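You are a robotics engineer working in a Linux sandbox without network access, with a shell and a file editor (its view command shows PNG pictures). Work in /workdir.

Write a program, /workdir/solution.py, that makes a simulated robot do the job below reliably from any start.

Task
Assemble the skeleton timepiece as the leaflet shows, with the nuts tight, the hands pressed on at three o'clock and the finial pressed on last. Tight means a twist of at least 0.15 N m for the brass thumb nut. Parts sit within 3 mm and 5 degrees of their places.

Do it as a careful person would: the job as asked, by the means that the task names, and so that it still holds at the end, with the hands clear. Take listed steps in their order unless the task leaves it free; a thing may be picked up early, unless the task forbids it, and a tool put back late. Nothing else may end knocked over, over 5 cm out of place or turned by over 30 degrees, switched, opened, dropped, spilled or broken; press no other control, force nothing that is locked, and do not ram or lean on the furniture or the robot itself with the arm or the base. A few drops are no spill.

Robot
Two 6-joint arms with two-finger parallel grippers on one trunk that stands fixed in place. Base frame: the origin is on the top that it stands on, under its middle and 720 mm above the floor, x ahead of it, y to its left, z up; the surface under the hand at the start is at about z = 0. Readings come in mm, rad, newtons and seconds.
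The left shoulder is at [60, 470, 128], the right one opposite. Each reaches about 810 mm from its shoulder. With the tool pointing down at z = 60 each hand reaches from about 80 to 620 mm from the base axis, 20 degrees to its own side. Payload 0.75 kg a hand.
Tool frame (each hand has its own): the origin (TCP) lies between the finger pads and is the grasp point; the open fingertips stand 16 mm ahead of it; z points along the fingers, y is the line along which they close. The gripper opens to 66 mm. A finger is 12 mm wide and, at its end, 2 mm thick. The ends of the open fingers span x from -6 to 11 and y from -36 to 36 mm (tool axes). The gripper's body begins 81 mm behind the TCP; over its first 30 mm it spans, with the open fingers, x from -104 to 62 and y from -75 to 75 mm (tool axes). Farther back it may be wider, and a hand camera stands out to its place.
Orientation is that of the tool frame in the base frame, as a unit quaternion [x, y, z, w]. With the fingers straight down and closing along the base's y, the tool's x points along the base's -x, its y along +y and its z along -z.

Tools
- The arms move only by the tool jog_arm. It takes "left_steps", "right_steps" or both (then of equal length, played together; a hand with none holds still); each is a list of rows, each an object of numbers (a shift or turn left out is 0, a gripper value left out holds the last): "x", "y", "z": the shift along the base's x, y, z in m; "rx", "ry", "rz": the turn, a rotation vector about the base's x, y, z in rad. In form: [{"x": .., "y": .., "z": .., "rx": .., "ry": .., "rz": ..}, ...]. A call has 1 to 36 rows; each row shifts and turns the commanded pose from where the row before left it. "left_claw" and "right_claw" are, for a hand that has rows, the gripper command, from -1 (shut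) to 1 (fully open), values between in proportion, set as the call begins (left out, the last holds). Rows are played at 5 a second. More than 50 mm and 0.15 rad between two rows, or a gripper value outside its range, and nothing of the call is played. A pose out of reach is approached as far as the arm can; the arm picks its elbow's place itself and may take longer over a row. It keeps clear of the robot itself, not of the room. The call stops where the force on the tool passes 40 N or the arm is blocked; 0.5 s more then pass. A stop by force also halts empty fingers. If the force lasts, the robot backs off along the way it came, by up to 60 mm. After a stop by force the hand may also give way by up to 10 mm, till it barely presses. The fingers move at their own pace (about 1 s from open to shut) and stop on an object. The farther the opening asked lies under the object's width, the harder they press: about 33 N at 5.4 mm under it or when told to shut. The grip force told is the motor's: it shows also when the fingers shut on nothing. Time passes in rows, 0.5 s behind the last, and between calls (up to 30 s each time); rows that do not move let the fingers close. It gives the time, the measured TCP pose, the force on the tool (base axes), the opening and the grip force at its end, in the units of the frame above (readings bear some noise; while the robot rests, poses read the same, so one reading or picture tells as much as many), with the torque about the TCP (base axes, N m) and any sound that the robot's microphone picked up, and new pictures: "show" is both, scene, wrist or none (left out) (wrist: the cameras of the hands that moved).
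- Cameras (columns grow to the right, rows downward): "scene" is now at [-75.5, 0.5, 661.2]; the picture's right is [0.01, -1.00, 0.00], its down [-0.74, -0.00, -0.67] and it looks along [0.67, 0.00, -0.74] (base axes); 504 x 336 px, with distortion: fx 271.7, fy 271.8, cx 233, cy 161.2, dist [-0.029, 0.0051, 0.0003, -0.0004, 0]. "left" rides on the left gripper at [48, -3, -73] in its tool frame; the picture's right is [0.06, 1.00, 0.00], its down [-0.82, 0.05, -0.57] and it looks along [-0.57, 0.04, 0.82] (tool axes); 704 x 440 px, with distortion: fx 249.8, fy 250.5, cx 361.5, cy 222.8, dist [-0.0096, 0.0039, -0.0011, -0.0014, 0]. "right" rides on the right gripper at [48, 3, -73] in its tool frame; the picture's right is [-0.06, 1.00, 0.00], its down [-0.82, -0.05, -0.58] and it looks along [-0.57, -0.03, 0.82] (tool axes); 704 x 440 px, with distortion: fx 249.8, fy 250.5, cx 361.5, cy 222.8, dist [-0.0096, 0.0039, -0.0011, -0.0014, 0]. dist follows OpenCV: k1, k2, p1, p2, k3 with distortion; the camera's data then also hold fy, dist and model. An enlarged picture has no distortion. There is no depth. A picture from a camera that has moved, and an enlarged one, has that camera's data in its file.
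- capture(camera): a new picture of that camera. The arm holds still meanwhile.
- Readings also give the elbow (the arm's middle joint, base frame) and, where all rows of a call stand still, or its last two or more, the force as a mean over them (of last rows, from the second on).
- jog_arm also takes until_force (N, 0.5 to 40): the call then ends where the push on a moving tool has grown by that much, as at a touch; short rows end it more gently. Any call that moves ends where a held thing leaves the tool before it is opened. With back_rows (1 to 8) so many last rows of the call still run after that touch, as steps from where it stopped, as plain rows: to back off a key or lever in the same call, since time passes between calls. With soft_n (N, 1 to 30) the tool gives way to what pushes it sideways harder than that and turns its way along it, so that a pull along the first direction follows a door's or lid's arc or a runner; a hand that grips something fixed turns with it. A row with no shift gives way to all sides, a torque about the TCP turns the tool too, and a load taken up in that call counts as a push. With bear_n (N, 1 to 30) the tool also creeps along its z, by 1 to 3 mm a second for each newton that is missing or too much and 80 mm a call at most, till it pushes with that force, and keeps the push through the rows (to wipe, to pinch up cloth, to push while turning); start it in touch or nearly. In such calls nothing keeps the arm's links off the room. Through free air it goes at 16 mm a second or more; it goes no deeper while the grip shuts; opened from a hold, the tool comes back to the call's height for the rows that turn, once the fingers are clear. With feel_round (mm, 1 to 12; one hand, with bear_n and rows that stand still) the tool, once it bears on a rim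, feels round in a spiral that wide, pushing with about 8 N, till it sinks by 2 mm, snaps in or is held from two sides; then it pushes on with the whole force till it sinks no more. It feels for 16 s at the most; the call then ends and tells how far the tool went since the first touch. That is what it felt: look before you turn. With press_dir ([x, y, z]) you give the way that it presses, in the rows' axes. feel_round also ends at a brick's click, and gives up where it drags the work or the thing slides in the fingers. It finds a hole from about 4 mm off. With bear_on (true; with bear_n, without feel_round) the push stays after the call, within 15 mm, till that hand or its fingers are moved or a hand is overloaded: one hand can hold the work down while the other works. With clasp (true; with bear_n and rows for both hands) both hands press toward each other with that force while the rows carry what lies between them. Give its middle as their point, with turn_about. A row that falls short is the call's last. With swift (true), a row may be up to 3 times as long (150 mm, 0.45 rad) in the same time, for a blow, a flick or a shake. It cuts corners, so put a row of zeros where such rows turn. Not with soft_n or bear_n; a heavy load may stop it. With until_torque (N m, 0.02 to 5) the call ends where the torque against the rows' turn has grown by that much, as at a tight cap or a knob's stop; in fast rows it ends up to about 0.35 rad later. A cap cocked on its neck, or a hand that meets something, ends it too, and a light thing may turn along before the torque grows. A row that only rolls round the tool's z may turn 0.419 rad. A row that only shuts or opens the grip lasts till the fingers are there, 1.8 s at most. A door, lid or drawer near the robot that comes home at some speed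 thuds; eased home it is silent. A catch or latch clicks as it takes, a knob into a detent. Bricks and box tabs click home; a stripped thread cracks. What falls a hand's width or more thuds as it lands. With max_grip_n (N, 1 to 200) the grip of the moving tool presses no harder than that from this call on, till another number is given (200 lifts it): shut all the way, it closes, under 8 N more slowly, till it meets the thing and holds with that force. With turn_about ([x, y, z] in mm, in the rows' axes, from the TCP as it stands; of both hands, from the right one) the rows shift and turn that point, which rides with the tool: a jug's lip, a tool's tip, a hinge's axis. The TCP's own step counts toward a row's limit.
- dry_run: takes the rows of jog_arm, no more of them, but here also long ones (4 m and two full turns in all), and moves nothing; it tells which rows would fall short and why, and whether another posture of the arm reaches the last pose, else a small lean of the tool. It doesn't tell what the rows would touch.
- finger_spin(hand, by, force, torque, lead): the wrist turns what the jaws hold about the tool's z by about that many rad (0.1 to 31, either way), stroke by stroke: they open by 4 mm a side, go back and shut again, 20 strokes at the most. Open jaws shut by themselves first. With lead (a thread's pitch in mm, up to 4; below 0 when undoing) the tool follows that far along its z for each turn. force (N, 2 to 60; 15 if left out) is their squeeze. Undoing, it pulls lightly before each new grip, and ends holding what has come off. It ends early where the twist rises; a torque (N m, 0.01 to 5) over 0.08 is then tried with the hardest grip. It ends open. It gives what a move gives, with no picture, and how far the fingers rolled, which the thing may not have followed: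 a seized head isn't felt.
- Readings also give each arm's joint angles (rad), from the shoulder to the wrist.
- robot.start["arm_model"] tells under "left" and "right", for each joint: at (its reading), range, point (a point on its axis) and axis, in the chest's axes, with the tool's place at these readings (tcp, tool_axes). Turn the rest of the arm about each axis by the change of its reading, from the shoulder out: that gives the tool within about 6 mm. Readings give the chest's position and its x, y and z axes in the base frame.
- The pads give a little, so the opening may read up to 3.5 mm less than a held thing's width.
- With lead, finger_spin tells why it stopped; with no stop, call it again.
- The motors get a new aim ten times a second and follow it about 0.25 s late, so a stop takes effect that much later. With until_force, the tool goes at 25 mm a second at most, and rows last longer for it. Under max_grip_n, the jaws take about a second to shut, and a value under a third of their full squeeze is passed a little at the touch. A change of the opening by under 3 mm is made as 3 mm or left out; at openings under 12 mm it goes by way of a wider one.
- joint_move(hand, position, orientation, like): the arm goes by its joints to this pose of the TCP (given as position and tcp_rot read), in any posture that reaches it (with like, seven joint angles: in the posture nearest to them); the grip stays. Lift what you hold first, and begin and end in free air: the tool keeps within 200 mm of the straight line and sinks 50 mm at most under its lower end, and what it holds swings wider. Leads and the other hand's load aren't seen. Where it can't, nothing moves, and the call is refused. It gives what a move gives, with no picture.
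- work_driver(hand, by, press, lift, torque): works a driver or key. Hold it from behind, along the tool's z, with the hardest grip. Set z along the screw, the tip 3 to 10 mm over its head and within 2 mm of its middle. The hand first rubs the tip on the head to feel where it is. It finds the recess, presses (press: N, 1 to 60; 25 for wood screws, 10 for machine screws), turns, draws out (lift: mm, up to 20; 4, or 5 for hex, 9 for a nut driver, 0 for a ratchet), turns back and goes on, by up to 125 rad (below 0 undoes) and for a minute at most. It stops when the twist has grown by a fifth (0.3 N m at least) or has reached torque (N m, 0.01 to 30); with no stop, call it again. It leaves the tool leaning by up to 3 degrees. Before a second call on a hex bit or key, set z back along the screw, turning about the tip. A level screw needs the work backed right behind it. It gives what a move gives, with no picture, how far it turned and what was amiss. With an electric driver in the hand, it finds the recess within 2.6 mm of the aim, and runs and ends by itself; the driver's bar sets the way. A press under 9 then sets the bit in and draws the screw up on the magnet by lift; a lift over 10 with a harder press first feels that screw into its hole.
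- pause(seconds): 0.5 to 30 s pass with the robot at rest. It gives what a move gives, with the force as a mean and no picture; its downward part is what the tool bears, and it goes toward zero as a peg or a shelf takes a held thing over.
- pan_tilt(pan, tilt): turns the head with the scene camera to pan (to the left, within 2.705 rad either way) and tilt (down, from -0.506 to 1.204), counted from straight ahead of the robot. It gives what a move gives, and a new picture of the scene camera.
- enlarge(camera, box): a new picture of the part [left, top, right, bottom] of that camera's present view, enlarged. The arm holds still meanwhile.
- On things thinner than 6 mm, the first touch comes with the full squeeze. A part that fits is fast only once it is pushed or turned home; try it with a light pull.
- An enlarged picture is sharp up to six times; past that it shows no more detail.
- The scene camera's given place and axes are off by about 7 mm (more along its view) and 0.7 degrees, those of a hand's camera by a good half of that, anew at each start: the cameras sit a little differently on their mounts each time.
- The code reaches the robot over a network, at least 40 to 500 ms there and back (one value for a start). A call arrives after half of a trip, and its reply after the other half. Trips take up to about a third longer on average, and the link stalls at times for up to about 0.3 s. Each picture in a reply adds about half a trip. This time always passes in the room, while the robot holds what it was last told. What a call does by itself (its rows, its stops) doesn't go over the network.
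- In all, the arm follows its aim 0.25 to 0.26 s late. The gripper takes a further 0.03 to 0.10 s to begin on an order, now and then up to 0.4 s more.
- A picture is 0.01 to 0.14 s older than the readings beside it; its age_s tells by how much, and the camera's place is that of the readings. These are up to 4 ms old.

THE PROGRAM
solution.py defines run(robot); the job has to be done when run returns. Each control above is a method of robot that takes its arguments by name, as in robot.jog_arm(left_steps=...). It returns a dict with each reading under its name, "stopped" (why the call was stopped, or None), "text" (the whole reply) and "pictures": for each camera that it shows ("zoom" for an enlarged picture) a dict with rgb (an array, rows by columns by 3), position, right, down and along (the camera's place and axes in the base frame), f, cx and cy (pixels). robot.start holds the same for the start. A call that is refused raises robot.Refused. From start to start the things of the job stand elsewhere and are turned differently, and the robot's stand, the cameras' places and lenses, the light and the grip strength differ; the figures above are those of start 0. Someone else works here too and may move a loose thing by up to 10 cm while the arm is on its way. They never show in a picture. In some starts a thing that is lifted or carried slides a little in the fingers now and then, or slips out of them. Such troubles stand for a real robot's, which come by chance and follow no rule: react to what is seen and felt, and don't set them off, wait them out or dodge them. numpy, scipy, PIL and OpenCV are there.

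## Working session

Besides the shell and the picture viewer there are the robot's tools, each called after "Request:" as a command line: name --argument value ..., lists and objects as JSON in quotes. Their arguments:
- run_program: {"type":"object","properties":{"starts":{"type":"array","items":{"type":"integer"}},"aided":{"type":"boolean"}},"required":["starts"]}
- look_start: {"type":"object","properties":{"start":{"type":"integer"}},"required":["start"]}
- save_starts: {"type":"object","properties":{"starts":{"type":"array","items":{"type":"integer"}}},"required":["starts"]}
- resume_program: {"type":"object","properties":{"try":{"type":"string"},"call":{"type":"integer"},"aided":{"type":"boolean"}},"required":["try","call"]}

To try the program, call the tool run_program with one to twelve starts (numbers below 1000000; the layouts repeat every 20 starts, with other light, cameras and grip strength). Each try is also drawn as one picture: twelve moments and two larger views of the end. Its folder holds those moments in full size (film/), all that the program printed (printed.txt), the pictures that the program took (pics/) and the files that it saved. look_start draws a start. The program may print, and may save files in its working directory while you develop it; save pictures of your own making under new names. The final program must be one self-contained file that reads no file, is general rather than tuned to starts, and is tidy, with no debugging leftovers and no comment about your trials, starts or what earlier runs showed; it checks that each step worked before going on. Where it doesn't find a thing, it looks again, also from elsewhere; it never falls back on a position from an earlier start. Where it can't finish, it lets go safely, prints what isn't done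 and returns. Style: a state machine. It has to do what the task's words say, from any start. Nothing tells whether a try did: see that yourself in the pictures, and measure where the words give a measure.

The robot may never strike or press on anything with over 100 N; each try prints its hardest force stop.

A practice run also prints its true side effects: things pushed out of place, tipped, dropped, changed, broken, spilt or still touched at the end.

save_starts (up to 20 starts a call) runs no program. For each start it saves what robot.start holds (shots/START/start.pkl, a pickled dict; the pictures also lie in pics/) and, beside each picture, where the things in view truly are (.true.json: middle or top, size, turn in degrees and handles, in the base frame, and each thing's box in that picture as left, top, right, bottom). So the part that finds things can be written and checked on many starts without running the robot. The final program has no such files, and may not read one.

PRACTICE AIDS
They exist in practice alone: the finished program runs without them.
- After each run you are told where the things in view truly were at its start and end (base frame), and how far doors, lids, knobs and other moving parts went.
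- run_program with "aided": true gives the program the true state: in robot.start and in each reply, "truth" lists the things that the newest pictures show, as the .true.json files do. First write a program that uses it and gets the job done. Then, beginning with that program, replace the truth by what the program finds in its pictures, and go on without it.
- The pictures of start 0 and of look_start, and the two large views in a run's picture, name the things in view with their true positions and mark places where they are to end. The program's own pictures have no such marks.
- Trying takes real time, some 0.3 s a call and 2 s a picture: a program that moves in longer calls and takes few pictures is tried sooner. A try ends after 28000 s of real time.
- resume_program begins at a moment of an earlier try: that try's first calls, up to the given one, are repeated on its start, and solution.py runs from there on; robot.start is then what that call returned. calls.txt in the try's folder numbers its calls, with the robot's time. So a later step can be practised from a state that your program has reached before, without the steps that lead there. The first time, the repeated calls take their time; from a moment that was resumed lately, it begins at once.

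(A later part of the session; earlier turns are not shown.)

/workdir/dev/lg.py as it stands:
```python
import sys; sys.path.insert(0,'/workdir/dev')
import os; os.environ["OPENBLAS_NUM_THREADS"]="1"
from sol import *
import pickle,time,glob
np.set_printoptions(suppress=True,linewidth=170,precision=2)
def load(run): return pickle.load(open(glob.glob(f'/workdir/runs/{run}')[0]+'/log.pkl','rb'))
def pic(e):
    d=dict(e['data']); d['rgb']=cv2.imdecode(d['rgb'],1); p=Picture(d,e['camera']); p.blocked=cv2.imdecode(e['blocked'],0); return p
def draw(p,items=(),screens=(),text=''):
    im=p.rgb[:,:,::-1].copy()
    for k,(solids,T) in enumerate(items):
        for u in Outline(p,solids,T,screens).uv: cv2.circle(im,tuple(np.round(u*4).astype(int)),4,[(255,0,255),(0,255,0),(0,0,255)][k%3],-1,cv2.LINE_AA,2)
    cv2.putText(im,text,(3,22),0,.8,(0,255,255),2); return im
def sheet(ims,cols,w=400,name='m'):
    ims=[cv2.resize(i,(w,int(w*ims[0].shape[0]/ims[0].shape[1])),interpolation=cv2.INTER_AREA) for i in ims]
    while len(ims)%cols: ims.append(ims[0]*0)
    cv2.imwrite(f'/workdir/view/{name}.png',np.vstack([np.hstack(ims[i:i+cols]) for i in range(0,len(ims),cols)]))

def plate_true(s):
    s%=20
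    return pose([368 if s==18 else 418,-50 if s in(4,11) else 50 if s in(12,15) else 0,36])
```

```bash
cd /workdir && cat src/h_scene.py src/i_grasp.py src/j_scout.py
```

```text
# ------------------------------------------------------------------- scene

BENCH, BENCH_HALF, BENCH_DENSITY = np.array([400.0, 0, 12]), np.array([320, 560]), 0.7
CARRY_HEIGHT = 150


def bench_plan(picture, mat):
    return Plan(picture, mat, BENCH, BENCH_HALF, BENCH_DENSITY)


def signed_distance(mask):
    out, within = (cv2.distanceTransform(m.astype(np.uint8), cv2.DIST_L2, 5) for m in (~mask, mask))
    return np.minimum(out, 1000) / BENCH_DENSITY - np.minimum(within, 1000) / BENCH_DENSITY


class Scene:
    """What is known to be on the bench: the plate, the parts, the mat, and low or bulky clutter."""

    def __init__(self):
        self.plate = Thing(PLATE, pose([400, 0, PLATE_LEVEL]))
        self.parts = []
        self.maps = None

    def things(self, without=None):
        return [thing for thing in [self.plate] + self.parts if thing is not without]

    def screens(self, point, reach, without=None):
        return [(thing.kind.solids, thing.T) for thing in self.things(without)
                if np.linalg.norm(thing.middle - point) < reach + thing.kind.radius]

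    def assembly(self):
        """The shape of the plate with what is mounted on it."""
        return PLATE_MARKS + [Mounted(part.kind.solids, inv(self.plate.T) @ part.T) for part in self.parts if part.mounted]

    def move_plate(self, T):
        shift = T @ inv(self.plate.T)
        for thing in [self.plate] + [part for part in self.parts if part.mounted]:
            thing.T = shift @ thing.T

    def accounts_for(self, picture, point):
        """Whether a known part is seen at a point."""
        return any(picture.covers(apply(part.T, part.kind.corners), point, 4) for part in self.parts)

    def map_clutter(self, views):
        """Marks what no view shows as ground and no known thing accounts for."""
        blue = ground = low = strange = False
        for picture, mat in views:
            plan = bench_plan(picture, mat)
            near, unknown = plan.within(430), ~plan.covered(self.things())
            blue, ground = blue | plan.blue & near, ground | (plan.ground > 0.7) & near
            low = low | (plan.small() > 0.5) & unknown & near
            strange = strange | (plan.strange() > 0.5) & unknown
        blue = cv2.morphologyEx(blue.astype(np.uint8), cv2.MORPH_OPEN, np.ones((15, 15), np.uint8))
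        mat = cv2.fillConvexPoly(np.zeros_like(blue), cv2.boxPoints(cv2.minAreaRect(cv2.findNonZero(blue))).astype(np.int32), 1)
        covered = np.zeros_like(blue)
        cv2.fillConvexPoly(covered, cv2.convexHull(self.cells(apply(self.plate.T, PLATE.corners))), 1)
        masks = mat > 0, low & ~ground, bulky(strange & ~ground & (covered == 0), BENCH_DENSITY)
        self.maps = np.dstack([signed_distance(mask) for mask in masks])

    @staticmethod
    def cells(X):
        cells = (np.clip(X[..., :2] - BENCH[:2], -BENCH_HALF, BENCH_HALF - 3) + BENCH_HALF) * BENCH_DENSITY
        return np.round(cells).astype(np.int32)

    def aside(self, X):
        """How far points are, seen from above, from the mat, from low clutter and from bulky things."""
        if self.maps is None:
            return np.zeros(len(X)), np.full(len(X), 100.0), 560 - X[:, 0]
        cells = self.cells(X)
        return self.maps[cells[:, 1], cells[:, 0]].T

    def free_places(self, part):
        """The roomiest level place for a part in each of some stretches of the bench."""
        X = np.array([[x, y, 35.0] for x in range(170, 500, 10) for y in range(-300, 300, 10)])
        mat, low, bulk = self.aside(X)
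        gaps = [thing.kind.distance(apply(inv(thing.T), X - EZ * 15)) for thing in self.things(part)]
        room = np.minimum.reduce(gaps + [low + 8, bulk - 20, np.abs(mat) + 14]) - min(part.kind.radius, 30)
        X[:, 2], merit = np.where(mat < 0, MAT, TABLE), np.minimum(room, 30) - 0.02 * np.abs(X[:, 0] - 300) - 5 * (mat > 0)
        stretches = [np.flatnonzero((X[:, 1] >= y) & (X[:, 1] < y + 120) & (room > 10)) for y in range(-300, 300, 120)]
        return [X[stretch[merit[stretch].argmax()]] for stretch in stretches if len(stretch)]

    def distance(self, X, without=None, floor_allowance=0):
        """How far each point is from everything (up to 25 mm). Clutter is given a cautious height."""
        flat = X.reshape(-1, 3)
        z, (mat, low, bulk) = flat[:, 2], self.aside(flat)
        d = np.minimum.reduce([np.minimum(z - TABLE, outside(mat, z, -99, MAT)) + floor_allowance,
                               outside(low, z, -99, 24), outside(bulk - 8, z, -99, 95 - np.minimum(bulk, 0))])
        for thing in self.things(without):
            corners = apply(thing.T, thing.kind.corners)
            near = np.flatnonzero(z < corners[:, 2].max() + 25)
            near = near[((flat[near, :2] > corners.min(0)[:2] - 25) & (flat[near, :2] < corners.max(0)[:2] + 25)).all(1)]
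            d[near] = np.minimum(d[near], thing.kind.distance(apply(inv(thing.T), flat[near])))
        return np.minimum(d, 25).reshape(X.shape[:-1])


@lru_cache(64)
def hand_points(opening):
    """Points on the fingers and the gripper's body (tool frame), and the extra room that each needs."""
    points, room = [], []
    for back in (0, 3, 7, 12, 18, 25, 33, 42, 52, 62):
        for side in (-1, 1):
            a, b, c, d = finger_section(back, opening, side)
            rim = [a, b, c, d, (a + c) / 2, (b + d) / 2] + [(a + b) / 2, (c + d) / 2, (3 * b + d) / 4, (b + 3 * d) / 4] * (back > 20)
            points += rim
            room += [0.06 * back] * len(rim)
    body = [(x, y, -81) for x in np.linspace(-104, 62, 10) for y in np.linspace(-75, 75, 9)]
    body += [(x, y, z) for z in (-100, -125) for x in (-104, 70) for y in np.linspace(-75, 75, 9)]
    body += [(x, y, -68) for x in (38, 62) for y in (-22, 0, 22)]
    return np.vstack([points, body]), np.r_[room, [9] * len(body)]


# ------------------------------------------------------------ grasp planning

PAD = TIP - 4 * EZ
SPINS = np.array([turn(EZ * a) for a in rad(np.arange(0, 360, 10))])
NEVER = 1000.0


class Hold:
    """A way of holding a part: the tool's pose in the part's frame, closing along y."""

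    def __init__(self, kind, band, pitch, height):
        radius, low, high = band
        self.pitch, self.width = pitch, 2 * radius
        self.opening = min(OPEN, self.width + 13)
        self.T = pose(EZ * height, tool_axes(0, pitch)) @ pose(-PAD)
        x, _, z = apply(inv(self.T), np.outer(np.arange(low + 0.25, high, 0.5), EZ)).T
        back = TIP[2] - z
        self.contact = 0.5 * ((back > 1) & (back < 24) & (x > -1 - 0.35 * back) & (x < 6 + 0.2 * back)).sum()
        self.cost = 12 * np.exp(-self.contact / 4)
        self.others = [solid for solid in kind.solids if kind is not BRIDGE and (isinstance(solid, Slab) or solid.r0 > radius + 0.6)]

    def spin_costs(self, kind):
        """What it costs, for each of the SPINS, that the shut fingers come near the rest of the part."""
        if kind is BRIDGE:
            return np.where(SPINS[:, 1, 0] < -0.999, 0, NEVER)
        X = placed((SPINS if kind.keyed else SPINS[:1]) @ self.T, hand_points(self.width)[0])
        gap = np.minimum.reduce([solid.distance(X).min(-1) for solid in self.others] + [np.full(len(X), 9)])
        return np.broadcast_to(np.where(gap < 1, NEVER, np.maximum(3.5 - gap, 0) ** 2), len(SPINS))


def holds(kind):
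    for band in kind.bands:
        low, high = band[1:]
        for pitch in rad(np.arange(-170, 181, 10)):
            for height in np.linspace(low + 1, high - 1, int(np.clip((high - low) / 2.2, 4, 7))):
                hold = Hold(kind, band, pitch, height)
                if hold.contact >= 3:
                    yield hold


def placed(poses, X):
    return X @ np.swapaxes(poses[..., :3, :3], -1, -2) + poses[..., None, :3, 3]


def pose_costs(arm, scene, poses, opening, lift, without):
    """How awkward and how cramped each pose of the tool is, coming down to it from `lift` mm above."""
    costs = np.full(len(poses), NEVER)
    lean = np.arccos(-np.clip(poses[:, 2, 2], -1, 1))
    leeway = np.minimum(arm.leeway(poses), arm.leeway(raised(poses, lift)))
    able = np.flatnonzero((lean < rad(62)) & (leeway > 0.08))
    if len(able):
        X, room = hand_points(opening)
        hand = placed(poses[able], X)
        gaps = scene.distance(hand, without, 3.5) - room
        tips = np.concatenate([hand[:, :36] + EZ * z for z in (10, 22, 36)], axis=1)
        gap = np.minimum(gaps.min(1), scene.distance(tips, without, 3.5).min(1))
        costs[able] = (0.25 * np.maximum(6 - gap, 0) ** 2 + 8 * np.maximum(1 - gap, 0) + 4 * lean[able] ** 2
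                       + 30 * np.maximum(0.35 - leeway[able], 0) ** 2 + 0.15 * np.abs(arm.joints(poses[able])[:, 5]))
    return costs


class Move:
    """A planned move of one part: the tool's pose in the part's frame, and where the part is to go."""

    def __init__(self, cost, arm, part, hold=None, flip=None, grip=None, goal=None):
        self.cost, self.arm, self.part, self.hold, self.flip, self.grip, self.goal = cost, arm, part, hold, flip, grip, goal
        self.final = False


class Planner:
    """Finds the best way for one arm to take up a part and to put it down elsewhere."""

    def __init__(self, arm, scene, part, T):
        self.arm, self.scene, self.part = arm, scene, part
        self.picks, kind = [], part.kind
        flips = [np.eye(4)] + [pose(2 * kind.centre, rot(EX * np.pi))] * kind.reversible
        for hold in holds(kind):
            for flip in flips:
                poses = T @ flip @ SPINS @ hold.T
                if poses[:, 2, 2].min() < -0.45:
                    costs = hold.cost + hold.spin_costs(kind) + 25 * poses[:, 2, 1] ** 2 * (abs(T[2, 2]) < 0.5)
                    able = costs < NEVER
                    costs[able] += pose_costs(arm, scene, poses[able], hold.opening, 60, part)
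                    if costs.min() < NEVER:
                        self.picks.append((hold, flip, costs))
        self.picks.sort(key=lambda pick: pick[2].min())

    def best(self, goals, lift, keyed):
        """The best move to one of these poses of the part; if keyed, goal k goes with spin k."""
        best = Move(NEVER, self.arm, self.part)
        for hold, flip, picks in self.picks:
            if picks.min() >= best.cost:
                break
            puts = pose_costs(self.arm, self.scene, goals @ hold.T, min(OPEN, hold.width + 8), lift, self.part)
            i, j = ((picks + puts).argmin(),) * 2 if keyed else (picks.argmin(), puts.argmin())
            if picks[i] + puts[j] < best.cost:
                best = Move(picks[i] + puts[j], self.arm, self.part, hold, flip, SPINS[i] @ hold.T, goals[j] @ inv(SPINS[i]))
        return best

    def to_seat(self, step):
        move = self.best(self.scene.plate.T @ step.seat @ SPINS, step.travel + step.mouth[2] + 20, step.kind.keyed)
        move.final = True
        return move


def lying(kind, place, tilt):
    """The poses, one for each of the SPINS, in which a part rests on a place at a tilt about its y."""
    R = rot(EY * tilt)
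    return pose(place) @ SPINS @ pose(EZ * -((kind.corners - kind.centre) @ R[2]).min() - R @ kind.centre, R)


def plan_move(arms, scene, part, step):
    """The best move for a part: to its seat, or to a free place from where that is easier."""
    planners = [Planner(arm, scene, part, part.T) for arm in arms]
    best = min((planner.to_seat(step) for planner in planners), key=lambda move: move.cost)
    if best.cost < 14 or part.kind is BRIDGE:
        return best
    kind, places, total = part.kind, scene.free_places(part), best.cost - 8
    relays = []
    for place in places:
        T = lying(kind, place, 0)[0] @ turn(rotvec(scene.plate.T @ step.seat))
        relays.append((min((planner.best(T @ SPINS, 30, kind.keyed) for planner in planners), key=lambda move: move.cost), T))
    for relay, T in sorted(relays, key=lambda item: item[0].cost):
        if relay.cost < total - 2:
            onward = min(Planner(arm, scene, part, T).to_seat(step).cost for arm in arms)
            if relay.cost + onward < total:
                best, total = relay, relay.cost + onward
    tilts = [tilt for tilt in kind.resting_tilts() if 0 < tilt < angle(part.T[:3, 2], EZ) - 0.4]
    if total > 60 and tilts and not kind.reversible:
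        goals = np.concatenate([lying(kind, place, way * tilts[0]) for place in places for way in (1, -1)])
        best = min([best] + [planner.best(goals, 30, False) for planner in planners], key=lambda move: move.cost)
    return best


# ------------------------------------------------------- getting about, looking

# Views of the plate for the left arm (mirrored for the right): place on the plate, distance, bearing, lean.
PLATE_VIEWS = [((0, 0), 330, 0, 10), ((0, 60), 230, -50, 15), ((0, 0), 250, -70, 30), ((0, -30), 200, -20, 35),
               ((0, 60), 280, -150, 0), ((0, 40), 330, 40, 5), ((-20, 30), 170, -60, 25), ((0, 30), 260, -10, 15),
               ((0, 20), 300, -40, 5), ((0, 50), 220, 20, 20)]
CELLS = [(200, 130), (350, 130), (500, 130), (500, 380), (350, 380), (200, 380)]


class Scout:
    """Moves the arms about above the bench, and keeps the scene up to date with their cameras."""

    def __init__(self, robot):
        self.arms = [Arm(robot, "left"), Arm(robot, "right")]
        self.calibration = Calibration(self.arms)
        self.scene = Scene()
        self.false_leads = []

    @staticmethod
    def rest(arm):
        point = arm.shoulder * [1, 0.85, 0] + [220, 0, 260]
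        T = pose(point, tool_axes(arm.bearing(point), 0))
        if np.linalg.norm(arm.tool()[:3, 3] - point) > 40:
            arm.travel(T)

    def travel(self, arm, T, opening=None):
        """Takes one arm to a pose, with the other out of its way."""
        self.rest(self.arms[1 - self.arms.index(arm)])
        arm.travel(T, opening)

    def nearest_arm(self, point):
        return min(self.arms, key=lambda arm: np.linalg.norm(arm.shoulder - point))

    def view(self, arm, point, distance, bearing=0.0, lean=0.1, slant=0.17):
        """Takes the camera to where it sees a point, as nearly in the wanted way as it can."""
        X, room = hand_points(OPEN)
        ways = [(abs(extra) + 0.3 * pull + farther / 150, farther, pull, extra)
                for extra in rad(np.arange(-10, 50, 5)) for pull in (0, 0.3, 0.6, 1) for farther in (0, 20, 45, 80)]
        for _, farther, pull, extra in sorted(ways):
            T = arm.viewpoint(point, distance + farther, bearing + pull * wrap(arm.bearing(point) - bearing), lean + extra, slant)
            hand = apply(T, X)
            if arm.leeway(T) > 0.15 and hand[:, 2].min() > CARRY_HEIGHT and (self.scene.distance(hand) - room).min() > 10:
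                self.travel(arm, T, OPEN)
                return True
        return False

    # The plate

    def sight_plate(self, arm, view, reach):
        """Looks at the plate in one way, and learns from it if it shows well."""
        (x, y), distance, bearing, lean = view
        if not self.view(arm, apply(self.scene.plate.T, [x, -arm.sign * y, 20]), distance, -arm.sign * rad(bearing), rad(lean)):
            return False
        shape = self.scene.assembly()
        fit = seek_plate(arm.picture(), arm.mat, shape, self.scene.plate.T, reach)
        if fit is None:
            return False
        picture = arm.picture(apply(fit.T, PLATE.corners))
        fit = fit_edges([picture], shape, fit.T, np.zeros(3), stiffness(0.02, 5), (6, 4, 3, 2, 2))
        if fit.support < 0.7:
            return False
        self.scene.move_plate(self.calibration.learn(arm, fit))
        return True

    def calibrate(self, arm):
        arm.find_mount()
        good = 0
        for view in PLATE_VIEWS:
            good += self.sight_plate(arm, view, 40 if good else 150)
            if good == 6:
                break
        if good < 3:
            raise Mishap("the plate was not made out")
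        arm.gauge_friction()

    def locate_plate(self):
        """Finds the plate anew, in case it was moved."""
        self.calibration.forget_plate()
        seen = 0
        for view, arm in product(PLATE_VIEWS[:4], self.arms):
            seen += self.sight_plate(arm, view, 30 if seen else 120)
            if seen == 2:
                return
        raise Mishap("the plate was not made out")

    # The parts

    def missing(self, kinds):
        """Those of the kinds of which fewer parts are known than the leaflet needs."""
        known = [part.kind for part in self.scene.parts]
        return [kind for kind in kinds if known.count(kind) < sum(step.kind is kind for step in LEAFLET)]

    def accept(self, guess):
        """Notes a guessed part, unless its place is taken or all of its kind are mounted."""
        kind, middle = guess.kind, apply(guess.T, guess.kind.centre)
        taken = [part.middle for part in self.scene.parts] + [point for other, point in self.false_leads if other is kind]
        mounted = sum(part.kind is kind and part.mounted for part in self.scene.parts)
        if mounted == sum(step.kind is kind for step in LEAFLET) or any(np.linalg.norm(middle - point) < 9 for point in taken):
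            return False
        self.scene.parts.append(Thing(kind, guess.T))
        return True

    def examine(self, spots, wanted, bearing):
        """Looks closely at spots (each with the picture that showed it); gives the looks that left doubt."""
        doubts, tried = [], []
        for seen_in, point in spots:
            near = [other for other in tried if np.linalg.norm(point - other) < 12]
            near += [doubt for doubt in doubts if np.linalg.norm(point - doubt.point) < 24]
            arm = self.nearest_arm(point)
            if near or self.scene.accounts_for(seen_in, point) or not set(self.missing(wanted)) - {BRIDGE}:
                continue
            tried.append(point)
            if self.view(arm, point, 220, bearing, slant=0.45):
                sighting = Sighting(arm.picture(point + ring(52, 0, 8)), arm.mat, point)
                while not self.scene.accounts_for(sighting.picture, point):
                    guess = sighting.identify(KINDS, self.scene.things(), False)
                    if not (guess and guess.trust > 0.66 and self.accept(guess)):
                        doubts.append(sighting)
                        break
        return doubts

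    def resolve(self, doubts, wanted):
        """Tries the missing kinds, in any posture, on close looks that showed no part standing flat."""
        weak = []
        for sighting in doubts:
            kinds = [kind for kind in self.missing(wanted) if kind is not BRIDGE]
            if kinds and not self.scene.accounts_for(sighting.picture, sighting.point):
                guess = sighting.identify(kinds, self.scene.things(), True)
                if guess and guess.trust > 0.55 and not (guess.trust > 0.7 and self.accept(guess)):
                    weak.append(guess)
        for guess in sorted(weak, key=lambda guess: -guess.trust):
            if self.missing([guess.kind]):
                self.accept(guess)

    def sweep(self, points, wanted, bearing=0.0):
        """Looks down on these points, then closely at what stands out there; gives the wide pictures."""
        views, doubts, faint = [], [], []
        for arm in self.arms:
            spots = []
            for point in points:
                if self.nearest_arm(point) is arm and self.view(arm, point, 330, bearing):
                    picture = arm.picture()
                    views.append((picture, arm.mat))
                    if BRIDGE in self.missing(wanted):
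                        fit = seek_bridge(picture, arm.mat, pose(point), 200, self.scene.things())
                        if fit and fit.support > 0.6:
                            self.scene.parts.append(Thing(BRIDGE, fit.T))
                    spots += [(strength, picture, picture.on_level(picture.project(spot), 24)[0])
                              for spot, strength in bench_plan(picture, arm.mat).spots(self.scene.things(), 385)]
            doubts += self.examine([spot[1:] for spot in spots if spot[0] > 0.6], wanted, bearing)
            faint += [spot for spot in spots if spot[0] <= 0.6]
        self.resolve(doubts, wanted)
        faint = [spot[1:] for spot in sorted(faint, key=lambda spot: -spot[0]) if not self.scene.accounts_for(*spot[1:])]
        self.resolve(self.examine(faint[:6], wanted, bearing), wanted)
        return views

    def survey(self, wanted, bearing=0.0):
        points = [np.array([x, side * y, 20.0]) for side in (1, -1) for x, y in CELLS]
        self.scene.map_clutter(self.sweep(points, wanted, bearing))
```

```bash
cd /workdir && cat src/k_handle.py src/z_job.py dev/tail.py dev/v2.py dev/ed.py
```

```text
# ----------------------------------------------------------- handling a part

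def surroundings(T, kind, margin):
    """Points round a part, for an enlarged picture to take in."""
    return (apply(T, kind.corners)[:, None] + margin * np.vstack([np.eye(3), -np.eye(3)])).reshape(-1, 3)


class Handling:
    """One arm carrying out one planned move of a part."""

    def __init__(self, scout, move):
        self.scout, self.scene = scout, scout.scene
        self.arm, self.part, self.kind, self.hold, self.goal = move.arm, move.part, move.part.kind, move.hold, move.goal
        self.part.T = self.part.T @ move.flip
        self.grip, self.final = move.grip, move.final
        self.holding = self.lifted = False

    def aloft(self, T, height=CARRY_HEIGHT):
        """A pose of the tool, raised till neither it nor the part could meet anything."""
        lowest = min(apply(T @ inv(self.grip), self.kind.corners)[:, 2].min(), apply(T, TIP)[2])
        return raised(T, max(height - lowest, 0))

    # Taking up

    def find_part(self, reach):
        """Finds the lying part anew, from where the hand is."""
        part = self.part
        picture = self.arm.picture(surroundings(part.T, self.kind, reach + 4))
        flat = abs(part.T[2, 2]) > 0.999
        fit = refine(picture, self.kind, part.T, self.scene.screens(part.middle, 60, part), reach, 0.01 if flat else 0.06, reach / 2)
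        trace('find', fit.support, fit.T[:3, 3], fit.T[:3, 3] - part.T[:3, 3], np.degrees(angle(fit.T[:3, 2], EZ))); mark((self.kind, fit.T))  #dev
        if fit.support < 0.45 * self.kind.plainness:
            return False
        turned = turn_dial(picture, fit.T) if self.kind is DIAL else None
        part.T = fit.T if turned is None else turned
        return True

    def reach_for(self):
        """Brings the open fingers round the part; False if it is no longer there."""
        arm, part = self.arm, self.part
        self.scout.travel(arm, self.aloft(part.T @ self.grip), self.hold.opening)
        tip = apply(part.T @ self.grip, TIP)[2]
        for lift, reach in (max(80 - tip, 40), 14), (apply(part.T, self.kind.corners)[:, 2].max() + 8 - tip, 4):
            arm.glide(raised(part.T @ self.grip, lift))
            if not self.find_part(reach):
                return False
        for lift, tolerance in (lift - 3, 1.5), (2, 1.5), (0, 1.1):
            T = raised(part.T @ self.grip, lift)
            for gain in (1, 0.7, 0.6, 0.6):
                miss = apply(arm.tool(), PAD) - apply(T, PAD)
                if np.hypot(*miss[:2]) < tolerance and abs(miss[2]) < 1.1 + lift / 2:
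                    break
                arm.steer(T, PAD, 0.4 + lift / 6, gain)
        return True

    def take_up(self):
        arm = self.arm
        held = inv(arm.tool()) @ self.part.T
        arm.set_fingers(0)
        trace('shut', arm.opening, self.hold.width, (inv(self.part.T @ self.grip) @ arm.tool())[:3, 3], arm.force)  #dev
        if not -4.5 < arm.opening - self.hold.width < 2.5:
            raise Mishap("the fingers did not close on the part")
        self.grip = inv(pose(-EY * apply(held @ self.grip, PAD)[1]) @ held)
        self.holding = self.lifted = True
        arm.follow(arm.line(arm.tool(), raised(arm.tool(), 30), 12) + arm.line(raised(arm.tool(), 30), self.aloft(arm.tool())))
        self.see_held(arm.picture(surroundings(arm.tool() @ inv(self.grip), self.kind, 8)))

    def see_held(self, picture, screens=()):
        """Finds how the part sits in the fingers."""
        tool = self.arm.tool()
        T = tool @ inv(self.grip)
        centre, pad = apply(self.grip, PAD), apply(tool, PAD)
        away = unit(pad - picture.eye)
        for spread in (1, 3):
            prior = stiffness([0.03, 0.05 * spread, 0.03], [1.5 * spread, 1, 1.5 * spread], tool[:3, :3])
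            steps = np.arange(-spread, spread + 1)
            guesses = [moved(T, np.r_[0.06 * i * tool[:3, 1], 1.8 * j * away], pad) for i in steps for j in steps]
            fit = seek_edges(picture, self.kind.solids, guesses, centre, prior, 2 * spread, screens, 2 * spread, T)
            if fit.support > 0.62 * self.kind.plainness:
                break
        change = inv(tool) @ fit.T @ inv(T) @ tool  #dev
        trace('held', fit.support, 'pad', apply(change, PAD) - PAD, 'turn', np.degrees(rotvec(change)), 'opening', self.arm.opening) if fit.support < 0.7 or np.abs(apply(change, PAD) - PAD).max() > 0.5 or np.abs(rotvec(change)).max() > 0.02 else 0; mark((self.kind, fit.T))  #dev
        if fit.support < 0.35 * self.kind.plainness:
            raise Mishap("the part is not seen in the fingers")
        self.part.T, self.grip = fit.T, inv(fit.T) @ tool

    # Putting on a post

    def over(self, step, gap):
        """The tool's pose that holds the part's mouth so far above the post's tip."""
        return pose(self.bias) @ self.goal @ pose(EZ * (step.travel + gap)) @ self.grip

    def see_plate(self, picture):
        before = self.plate.T
        if not self.plate.update(picture, [(self.kind.solids, self.part.T)]):
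            raise Mishap("the plate is not where it was")
        self.goal = self.plate.T @ inv(before) @ self.goal

    def sight(self, step, span=50):
        """Sees plate and part in one picture, and notes where the part's mouth is from the post's tip."""
        arm = self.arm
        self.part.T = arm.tool() @ inv(self.grip)
        posts = apply(self.plate.T, [step.tip, self.plate.tip])
        picture = arm.picture(np.vstack([posts[0] + ring(span, -25, 8), posts[1] + ring(20, 0, 8),
                                         apply(self.part.T, step.mouth + ring(30, 15, 8))]))
        self.see_held(picture, [(self.plate.shape, self.plate.T)])
        self.see_plate(picture)
        self.offset = apply(inv(self.plate.T), apply(self.part.T, step.mouth) - self.bias) - step.tip
        trace('offset', self.offset, 'tilt', np.degrees(rotvec(inv(self.goal) @ self.part.T)), arm.force)  #dev

    def align(self, step):
        arm = self.arm
        self.plate, self.bias = Tracker(arm, self.scene.assembly(), self.scene.plate.T, step.tip), np.zeros(3)
        self.scout.travel(arm, self.aloft(self.over(step, 25)))
        arm.glide(self.over(step, 22))
        self.sight(step, 200)
        arm.glide(self.over(step, 7), 8)
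        self.sight(step)

    def hover(self, step, mouths, aside):
        """Brings the mouth into line with the post, a little above it."""
        for tolerance, gain in zip((0.5, 0.6, 0.7, 0.8, 1, 1.2, 1.5), (1, 0.7, 0.6, 0.6, 0.6, 0.6, 0.6)):
            if not 1.5 < self.offset[2] < 11:
                self.arm.sink(self.offset[2] - 6, PAD)
            elif np.hypot(*(self.offset - aside)[:2]) > tolerance:
                self.arm.steer(pose(aside) @ self.over(step, np.clip(self.offset[2], 4, 8)), mouths, 2.5, gain)
            else:
                return
            self.sight(step)

    def engage(self, step, mouths):
        """Taps the part onto the tip of a post. Where it is stopped tells how deep in the picture it truly is."""
        arm = self.arm
        for aside in np.vstack([np.zeros((3, 3)), ring(1.3, 0, 4)]):
            self.hover(step, mouths, aside)
            stroke = self.offset[2] + 9
            arm.sink(stroke, PAD)
            self.sight(step)
            if self.offset[2] > -3.5:
                trace('stir')  #dev
                arm.stir()
                self.sight(step)
            if self.offset[2] < -3.5:
                return
            ray = apply(self.plate.T, step.tip) - arm.camera()[:3, 3]
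            if self.offset[2] < 3:
                self.bias = self.bias + 0.7 * (self.offset[2] + 0.3) * ray / ray[2]
            trace('blocked; bias', self.bias)  #dev
            arm.sink(-17, PAD, True)
            self.sight(step)
        raise Mishap("the part did not go on its post")

    def slide_down(self, step, gap):
        arm = self.arm
        arm.follow(arm.line(arm.tool(arm.due), self.over(step, gap), 6), touching=True)
        self.sight(step)

    def insert(self, step):
        mouths = [apply(inv(self.grip), step.mouth)]
        self.engage(step, mouths)
        if self.kind is BRIDGE:
            step = BRIDGE_END
            self.slide_down(step, 6)
            self.engage(step, mouths + [apply(inv(self.grip), step.mouth)])
        self.slide_down(step, 0.5 - step.travel)

    def let_go(self):
        arm = self.arm
        arm.set_fingers(min(OPEN, self.hold.width + 8))
        self.holding = False
        arm.glide(raised(arm.tool(), 25), 12)

    def check_seat(self):
        """Looks at the part that was let go; gives its pose relative to the one that it should have."""
        picture = self.arm.picture(surroundings(self.goal, self.kind, 25))
        self.part.T = self.goal
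        self.see_plate(picture)
        fit = refine(picture, self.kind, self.goal, [(self.plate.shape, self.plate.T)], 4, 0.02, 3)
        turned = turn_dial(picture, fit.T) if self.kind is DIAL else None
        error = inv(self.goal) @ (fit.T if turned is None else turned)
        trace('check', fit.support, error[:3, 3], np.degrees(rotvec(error))); mark((self.kind, fit.T))  #dev
        return error if fit.support > 0.4 * self.kind.plainness else None

    # Putting on the bench

    def lay_down(self):
        arm = self.arm
        self.scout.travel(arm, self.aloft(self.goal @ self.grip))
        arm.glide(raised(self.goal @ self.grip, 25))
        self.see_held(arm.picture(surroundings(arm.tool() @ inv(self.grip), self.kind, 8)))
        for lift in (8, -2):
            arm.steer(raised(self.goal @ self.grip, lift), PAD)
        self.part.T = self.goal
        self.let_go()

    def choose_free_place(self):
        """Makes the goal a free place where the part can be laid as it is held."""
        tilts = self.kind.resting_tilts()
        ways = [(tilt, way) for tilt in tilts for way in (1, -1)]
        places = self.scene.free_places(self.part)
        goals = np.concatenate([lying(self.kind, place, way * tilt) for tilt, way in ways for place in places])
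        spin = turn(EZ * -heading(cross(self.grip[:3, 1], EZ)))
        costs = pose_costs(self.arm, self.scene, goals @ spin @ self.grip, min(OPEN, self.hold.width + 8), 30, self.part)
        self.goal = goals[(costs + 20 * (goals[:, 2, 2] < 0.99)).argmin()] @ spin

    def withdraw(self):
        """Lifts the hand straight up, clear of everything."""
        arm = self.arm
        for height in (CARRY_HEIGHT, CARRY_HEIGHT - 15, CARRY_HEIGHT - 30):
            T = self.aloft(arm.tool(), height) if self.holding else raised(arm.tool(), max(height - apply(arm.tool(), TIP)[2], 0))
            if arm.leeway(T) > 0:
                break
        arm.glide(T)


# --------------------------------------------------------------------- job

MAX_MISHAPS = 5


class State(Enum):
    CALIBRATE = auto()
    SURVEY = auto()
    CHOOSE = auto()
    LOCATE = auto()
    SEARCH = auto()
    PICK = auto()
    RELAY = auto()
    ALIGN = auto()
    INSERT = auto()
    SCREW = auto()
    PRESS = auto()
    CHECK = auto()
    RECOVER = auto()
    FINISH = auto()
    DONE = auto()


class Job:
    """The state machine. The method of each state does its work and gives the next state."""

    def __init__(self, robot):
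        self.scout = Scout(robot)
        self.scene = self.scout.scene
        self.done = self.mishaps = self.searches = 0
        self.handling = self.last_seen = None
        self.plate_in_doubt = False

    def run(self, state=State.CALIBRATE):
        while state is not State.DONE:
            try:
                state = getattr(self, state.name.lower())()
            except Mishap as mishap:
                print(f"{self.step.kind.name}, {state.name.lower()}: {mishap}")
                self.mishaps += 1
                self.plate_in_doubt |= state in (State.ALIGN, State.INSERT, State.CHECK)
                if self.mishaps > MAX_MISHAPS + 3:
                    state = State.FINISH
                elif state not in (State.CALIBRATE, State.SURVEY):
                    state = State.RECOVER

    @property
    def step(self):
        return LEAFLET[self.done]

    def calibrate(self):
        for arm in self.scout.arms:
            self.scout.rest(arm)
        for arm in self.scout.arms:
            self.scout.calibrate(arm)
        return State.SURVEY

    def survey(self):
        self.scout.survey(KINDS + [BRIDGE])
        trace('missing', [kind.name for kind in self.scout.missing(KINDS + [BRIDGE])], len(self.scene.parts))  #dev
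        return State.CHOOSE

    def choose(self):
        self.handling = None
        if self.done == STOP: return State.DONE  #dev
        if self.done == len(LEAFLET) or self.mishaps > MAX_MISHAPS:
            return State.FINISH
        if self.plate_in_doubt:
            return State.LOCATE
        parts = [part for part in self.scene.parts if part.kind is self.step.kind and not part.mounted]
        if not parts:
            return State.SEARCH
        move = min((plan_move(self.scout.arms, self.scene, part, self.step) for part in parts), key=lambda move: move.cost)
        if move.cost >= NEVER:
            self.lose(move.part)
            raise Mishap("found no way to take it")
        trace('==', self.step.kind.name, move.arm.side, 'final' if move.final else 'relay', 'cost', move.cost, 'pitch', round(np.degrees(move.hold.pitch)), 'h', apply(move.hold.T, PAD)[2])  #dev
        self.handling = Handling(self.scout, move)
        return State.PICK

    def locate(self):
        self.scout.locate_plate()
        self.plate_in_doubt = False
        return State.CHOOSE

    def lose(self, part):
        self.scene.parts.remove(part)
        self.last_seen = np.r_[part.middle[:2], 20]

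    def search(self):
        """Looks for the step's part: where it was last seen, round there, then everywhere from other sides."""
        self.searches += 1
        wanted, bearing = [self.step.kind], (0, 0.8, -0.8)[self.searches % 3]
        if self.searches > 8:
            return State.FINISH
        if self.last_seen is None:
            self.scout.survey(wanted, bearing)
        else:
            self.scout.sweep([self.last_seen], wanted)
            if self.scout.missing(wanted):
                self.scout.sweep(self.last_seen + ring(110, 0, 4, 0.5), wanted, bearing)
            self.last_seen = None
        return State.CHOOSE

    def pick(self):
        if not self.handling.reach_for():
            raise Mishap("it is not where it was")
        self.handling.take_up()
        return State.ALIGN if self.handling.final else State.RELAY

    def relay(self):
        self.handling.lay_down()
        self.handling.withdraw()
        return State.CHOOSE

    def align(self):
        self.handling.align(self.step)
        return State.INSERT

    def insert(self):
        self.handling.insert(self.step)
        return State.CHECK

    def check(self):
        handling = self.handling
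        handling.let_go()
        handling.check_seat()
        handling.part.T, handling.part.mounted = self.scene.plate.T @ inv(handling.plate.T) @ handling.goal, True
        handling.withdraw()
        self.done += 1
        self.mishaps = self.searches = 0
        self.last_seen = None
        return State.CHOOSE

    def recover(self):
        """Frees the hand: a part that it still holds is laid aside, one that it doesn't is sought anew."""
        handling = self.handling
        if handling:
            arm = handling.arm
            handling.holding &= arm.opening > handling.hold.width - 5
            if handling.holding:
                handling.withdraw()
                handling.choose_free_place()
                return State.RELAY
            if handling.lifted:
                handling.part.T = arm.tool() @ inv(handling.grip)
            arm.set_fingers(handling.hold.opening)
            handling.withdraw()
            self.lose(handling.part)
        return State.CHOOSE

    def finish(self):
        for arm in self.scout.arms:
            with suppress(Mishap):
                arm.set_fingers(OPEN)
                arm.glide(raised(arm.tool(), max(CARRY_HEIGHT - apply(arm.tool(), TIP)[2], 0)))
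            with suppress(Mishap):
                self.scout.rest(arm)
        if self.done < len(LEAFLET):
            print("not done:", ", ".join(step.kind.name for step in LEAFLET[self.done:]))
        return State.DONE


def run(robot):
    Job(robot).run()


# ======================================================= DEV TAIL (not part of the final program)
import pickle as _pk, sys as _sys, time as _time, traceback as _tb
np.set_printoptions(suppress=True, linewidth=170, precision=2)
_LOG = []
STOP = int(open('/workdir/dev/stop.txt').read())
Job._defaults = dict(plate_in_doubt=False, done=0, mishaps=0, searches=0, last_seen=None)
_state = dict(calls=0, truth=None, t=0)


class _Spy:
    def __init__(self, robot):
        self._r = robot; self.start = robot.start; self.Refused = robot.Refused

    def __getattr__(self, name):
        f = getattr(self._r, name)

        def call(**kw):
            r = f(**kw); _state['calls'] += 1; _state['t'] = r.get('t', _state['t'])
            if r.get('truth'): _state['truth'] = r['truth']
            if r.get('stopped'): trace('!! stopped', name, r['stopped'][:150])
            _state['last'] = r
            return r
        return call


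_picture = Arm.picture


def trace(*a):
    line = ' '.join(map(str, ['#%d' % _state['calls']] + ['%.2f' % v if isinstance(v, float) else np.round(v, 1) if isinstance(v, np.ndarray) else v for v in a]))
    open('trace.txt', 'a').write(' '.join(line.split()).replace('[ ', '[') + '\n')


def print(*a):
    import builtins
    trace('!!', *a); builtins.print('#%d' % _state['calls'], *[str(v)[:400] for v in a])


def mark(*items):
    """Notes shapes to draw on the newest logged picture."""
    _LOG[-1].setdefault('marks', []).extend((k.name, T.copy()) for k, T in items)


def _logged(self, X=None, masked=True):
    p = _picture(self, X, masked); d = dict(list(_state['last']['pictures'].values())[0])
    d['rgb'] = cv2.imencode('.png', d['rgb'])[1]
    _LOG.append(dict(tag=_sys._getframe(1).f_code.co_name, call=_state['calls'], side=self.side, data=d, camera=p.camera, wide=X is None, q=self.q.copy(), aim=self.aim.copy(),
                     tool=self.tool(), opening=self.opening, mat=self.mat, mount=self.mount, errors=self.errors.copy(), blocked=cv2.imencode('.png', p.blocked)[1], truth=_state['last'].get('truth'), X=X))
    return p


Arm.picture = _logged
_run = run
_BYNAME = {k.name: k for k in KINDS + [BRIDGE, PLATE]}


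def _dump(o):
    """Plain-data copy of the job (classes by name), so that it pickles whatever the module is called."""
    memo = {}
    def go(o):
        if id(o) in memo: return memo[id(o)]
        if isinstance(o, Enum): return ('__E', o.name)
        if isinstance(o, Kind): return ('__K', o.name)
        if isinstance(o, Step): return ('__S', LEAFLET.index(o))
        if isinstance(o, (list, tuple)): return type(o)(go(v) for v in o)
        if isinstance(o, dict): return {go(k): go(v) for k, v in o.items()}
        if type(o).__name__ in globals() and hasattr(o, '__dict__') and globals()[type(o).__name__] is type(o):
            d = memo[id(o)] = {'__class': type(o).__name__}
            d.update({k: go(v) for k, v in o.__dict__.items() if k not in ('robot', 'tone', 'slopes')})
            return d
        return o
    return go(o)


def _undump(o, robot):
    memo = {}
    def go(o):
        if id(o) in memo: return memo[id(o)]
        if isinstance(o, tuple) and len(o) == 2 and isinstance(o[0], str) and o[0] == '__E': return State[o[1]]
        if isinstance(o, tuple) and len(o) == 2 and isinstance(o[0], str) and o[0] in ('__K', '__S'): return _BYNAME[o[1]] if o[0] == '__K' else LEAFLET[o[1]]
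        if isinstance(o, (list, tuple)): return type(o)(go(v) for v in o)
        if isinstance(o, dict) and '__class' in o:
            x = memo[id(o)] = object.__new__(globals()[o['__class']])
            x.__dict__.update({k: go(v) for k, v in o.items() if k != '__class'})
            if isinstance(x, Arm): x.robot = robot
            if isinstance(x, Picture): x.slopes = {}
            return x
        if isinstance(o, dict): return {go(k): go(v) for k, v in o.items()}
        return o
    return go(o)


def _snap(job, tag=''):
    import gzip
    with gzip.open('snap_%d.pkl' % _state['calls'], 'wb', 1) as f: _pk.dump(_dump(job), f)


def _resume(robot, run, call):
    import gzip
    _state['calls'] = call
    return _undump(_pk.load(gzip.open('/workdir/runs/%s/snap_%d.pkl' % (run, call))), robot)


def _snapping(name):
    f = getattr(Job, name, None)
    def g(self):
        _snap(self); _state['state'] = name
        open('snaps.txt', 'a').write('%d %s %s\n' % (_state['calls'], name, getattr(self, 'done', '')))
        return f(self)
    if f: setattr(Job, name, g)


for _n in ('choose', 'align', 'screw', 'press'): _snapping(_n)


def _job(robot):
    """The job and state of the snapshot named in dev/resume.txt."""
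    run, call = open('/workdir/dev/resume.txt').read().split()[:2]
    job = Job.__new__(Job); job.__dict__.update(getattr(Job, '_defaults', {})); job.__dict__.update(_resume(robot, run, int(call)).__dict__)
    name = [l.split()[1] for l in open('/workdir/runs/%s/snaps.txt' % run) if l.split()[0] == call][-1]
    for arm in job.scout.arms:
        if arm.side + '_position' in robot.start: arm.note(robot.start)
        if not hasattr(arm, 'way'): del arm.play; arm.lose_aim(); arm.friction = np.array([6, 13, 8, 3, 2, 4]) / 1000
    return job, State[name.upper()]


def _main(robot):
    if '_experiment' in globals(): return _experiment(robot)
    if robot.start.get('t', 0) > 0.5:
        job, state = _job(robot); job.run(state)
    else: _run(robot)


def run(robot):
    t0 = _time.time()
    try:
        _main(_Spy(robot))
    except Exception:
        [print(l) for l in _tb.format_exc().splitlines()[-7:]]
    finally:
        _pk.dump(_LOG, open('log.pkl', 'wb'))
        print('calls', _state['calls'], 'pictures', len(_LOG), 'robot time', _state['t'], 'wall', round(_time.time() - t0), 'cpu', round(_time.process_time()))
"""v2.py RUN first last [cols width]: logged pictures between two call numbers, with their marks"""
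from lg import *
B={k.name:k for k in KINDS+[BRIDGE,PLATE]}
L=load(sys.argv[1]); a,b=int(sys.argv[2]),int(sys.argv[3]); ims=[]
for e in L:
    if a<=e['call']<=b:
        M=e.get('marks',[]); p=pic(e); im=p.rgb[:,:,::-1].copy()
        if max(im.shape)<900: im=cv2.resize(im,None,fx=1,fy=1)
        for k,(n,T) in enumerate(M):
            for u in Outline(p,PLATE_MARKS if n=='plate' else B[n].solids,T,[(B[m].solids,U) for m,U in M if m!=n]).uv: cv2.circle(im,tuple(np.round(u*4).astype(int)),4,[(255,0,255),(0,255,0),(0,0,255)][k%3],-1,cv2.LINE_AA,2)
        cv2.putText(im,'%d %s'%(e['call'],e['tag']),(3,22),0,.8,(0,255,255),2); ims.append(im)
cols=int(sys.argv[4]) if len(sys.argv)>4 else 3
sheet(ims,cols,int(sys.argv[5]) if len(sys.argv)>5 else 1900//cols)
def sub(f,a,b):
    f='/workdir/src/'+f; s=open(f).read(); assert s.count(a)==1,(f,a,s.count(a)); open(f,'w').write(s.replace(a,b))
def between(f,a,b,new):
    f='/workdir/src/'+f; s=open(f).read(); i=s.index(a); j=s.index(b,i+1) if b else len(s); open(f,'w').write(s[:i]+new+s[j:])
```

```bash
cd /workdir && ls runs/024_start3 runs/024_start3/film; cat runs/024_start3/snaps.txt | tail -8; grep -n "bridge" -A40 runs/024_start3/trace.txt | tail -60; ls start0 start0/pics
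```

```text
runs/024_start3:
calls.txt
film
film.png
log.pkl
pics
printed.txt
snap_123.pkl
snap_135.pkl
snap_158.pkl
snap_171.pkl
snap_198.pkl
snap_210.pkl
snap_235.pkl
snap_248.pkl
snap_267.pkl
snap_277.pkl
snap_292.pkl
snap_304.pkl
snap_339.pkl
snap_351.pkl
snap_368.pkl
snap_379.pkl
snap_398.pkl
snap_418.pkl
snap_433.pkl
snap_448.pkl
snap_457.pkl
snap_476.pkl
snap_489.pkl
snap_534.pkl
snaps.txt
solution.py
trace.txt

runs/024_start3/film:
00_0s.png
01_28s.png
02_64s.png
03_88s.png
04_115s.png
05_165s.png
06_203s.png
07_289s.png
08_363s.png
09_451s.png
10_633s.png
11_672s.png
398 choose 8
418 choose 8
433 align 8
448 choose 9
457 align 9
476 choose 10
489 align 10
534 choose 11
183:#476 == bridge bar left final cost 2.84 pitch 20 h 3.00
184-#480 find 0.92 [287.4 0.5 20.7] [2.9 2.2 1.1] 0.44
185-#482 find 0.86 [287.1 -0.8 20.1] [-0.3 -1.3 -0.7] 0.28
186-#487 shut 19.90 20 [-1.2 0.5 0.6] [1.1 -0.7 3. ]
187-#489 held 0.84 pad [1.3 0.7 0.7] turn [0.5 -0.1 0.4] opening 19.60
188-#492 held 0.85 pad [1. -0. -0.4] turn [0.1 -0.2 -0. ] opening 19.60
189-#492 plate 0.79 91 [0.7 -1.4 -1. ] [-0.2 0. -0.3]
190-#492 offset [-5.8 -3.4 23.6] tilt [-0.1 0.1 -0.3] [-9.6 12.6 -6.5]
191-#494 held 0.61 pad [0.1 0.2 -0.3] turn [-0. 0.5 -0.1] opening 19.60
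192-#494 offset [1.7 -1.7 8.9] tilt [0.7 0.4 -0.3] [0.2 -0.8 0.4]
193-#496 held 0.60 pad [1.5 -0.1 0.1] turn [0. 0.9 0.2] opening 19.60
194-#496 offset [1.5 2.2 11.3] tilt [2.3 0.3 -0.7] [7.6 -8.7 -4.1]
195-#498 held 0.56 pad [-1.8 -0. 1. ] turn [0. -0.1 -0.1] opening 19.60
196-#498 offset [0.7 -0.2 5.9] tilt [2.7 0.9 -0.8] [-10. 12.7 -5.7]
197-#500 held 0.67 pad [1.7 -0.1 -0.6] turn [-0. 0.7 0.2] opening 19.60
198-#500 offset [-0.1 1.5 4.7] tilt [1.9 -0.1 0.1] [12.1 -14. -1.7]
199-#502 held 0.61 pad [0.8 -0. -0.3] turn [0.1 -0.1 -0. ] opening 19.60
200-#502 offset [-0.3 2. 7.4] tilt [1.7 -0.1 0.3] [0. -0.1 -7.6]
201-#504 held 0.64 pad [-2.2 0. 0.9] turn [-0.1 0.1 0. ] opening 19.60
202-#504 offset [0.4 -2.3 9.4] tilt [1.3 -0.3 0.4] [2.4 -1.9 -7.5]
203-#506 held 0.60 pad [0.3 0. -0.3] turn [-0. -0.3 -0.1] opening 19.60
204-#506 offset [-0.6 -1. 13.2] tilt [0.4 0.3 -0.1] [4.4 -7.4 -4.9]
205-#508 held 0.63 pad [-0. 0. -0.1] turn [0. -0.2 -0. ] opening 19.60
206-#508 offset [0.1 -1.1 8.8] tilt [0.6 0.6 -0.1] [-8.2 8.5 -5.5]
207-#510 held 0.70 pad [0.7 0. -0.8] turn [-0. -1.3 -0.1] opening 19.60
208-#510 offset [0.8 -1.2 -5.2] tilt [0. 1.3 0.1] [0.3 0.4 -0.9]
209-#512 held 0.89 pad [-0.5 -0. 0.1] turn [0.1 -0.3 -0. ] opening 19.60
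210-#512 offset [0.6 -1.5 4. ] tilt [-0.3 0.3 0.1] [11.6 -13.5 -2.6]
211-#514 held 0.88 pad [-0.5 -0. 0.2] turn [0.4 0.1 -0.1] opening 19.60
212-#514 offset [0.7 -0.3 2.4] tilt [0.3 0.4 -0.1] [2.2 -2.6 -5.5]
213-#516 offset [-0.2 -1.1 6.1] tilt [-0.1 0.8 0. ] [8.5 -11.8 -4.5]
214-#518 offset [-0.6 -0.8 6. ] tilt [0. 1. -0.] [2.4 -2.8 -5.8]
215-#520 offset [-0.9 -1. 8.6] tilt [-0. 0.5 -0.2] [11.9 -15. -3.2]
216-#522 offset [-1.2 -0.7 9.4] tilt [-0. 0.5 -0.3] [-3.8 4.8 -8.2]
217-#524 offset [-1.3 -0.8 9.5] tilt [-0.1 0.5 -0.3] [-4.7 4.1 -8.7]
218-#526 offset [-1.4 -0.9 9.7] tilt [0.1 0.6 -0.4] [-4.6 5.3 -7.7]
219-#528 offset [-0.4 -0.8 -7.5] tilt [1. 1.2 -0.3] [0.7 -1.4 0.6]
220-#530 offset [-0.4 -0.8 -10.3] tilt [0.4 -0.9 -0.2] [8.3 -11.5 2.5]
221-#533 check 0.89 [0.1 -0.3 8.2] [0.2 -0.1 -0.2]
222-#534 !! calls 534 pictures 210 robot time 672.30 wall 1246 cpu 122
start0:
pics

start0/pics:
000_left.json
000_left.png
000_right.json
000_right.png
000_scene.json
000_scene.png
```

```bash
cd /workdir/dev && python v2.py 024_start3 520 540 2 950; ls ../view | head
```

```text
all_left.png
all_right.png
all_scene.png
m.png
m1.png
m2.png
n.png
```

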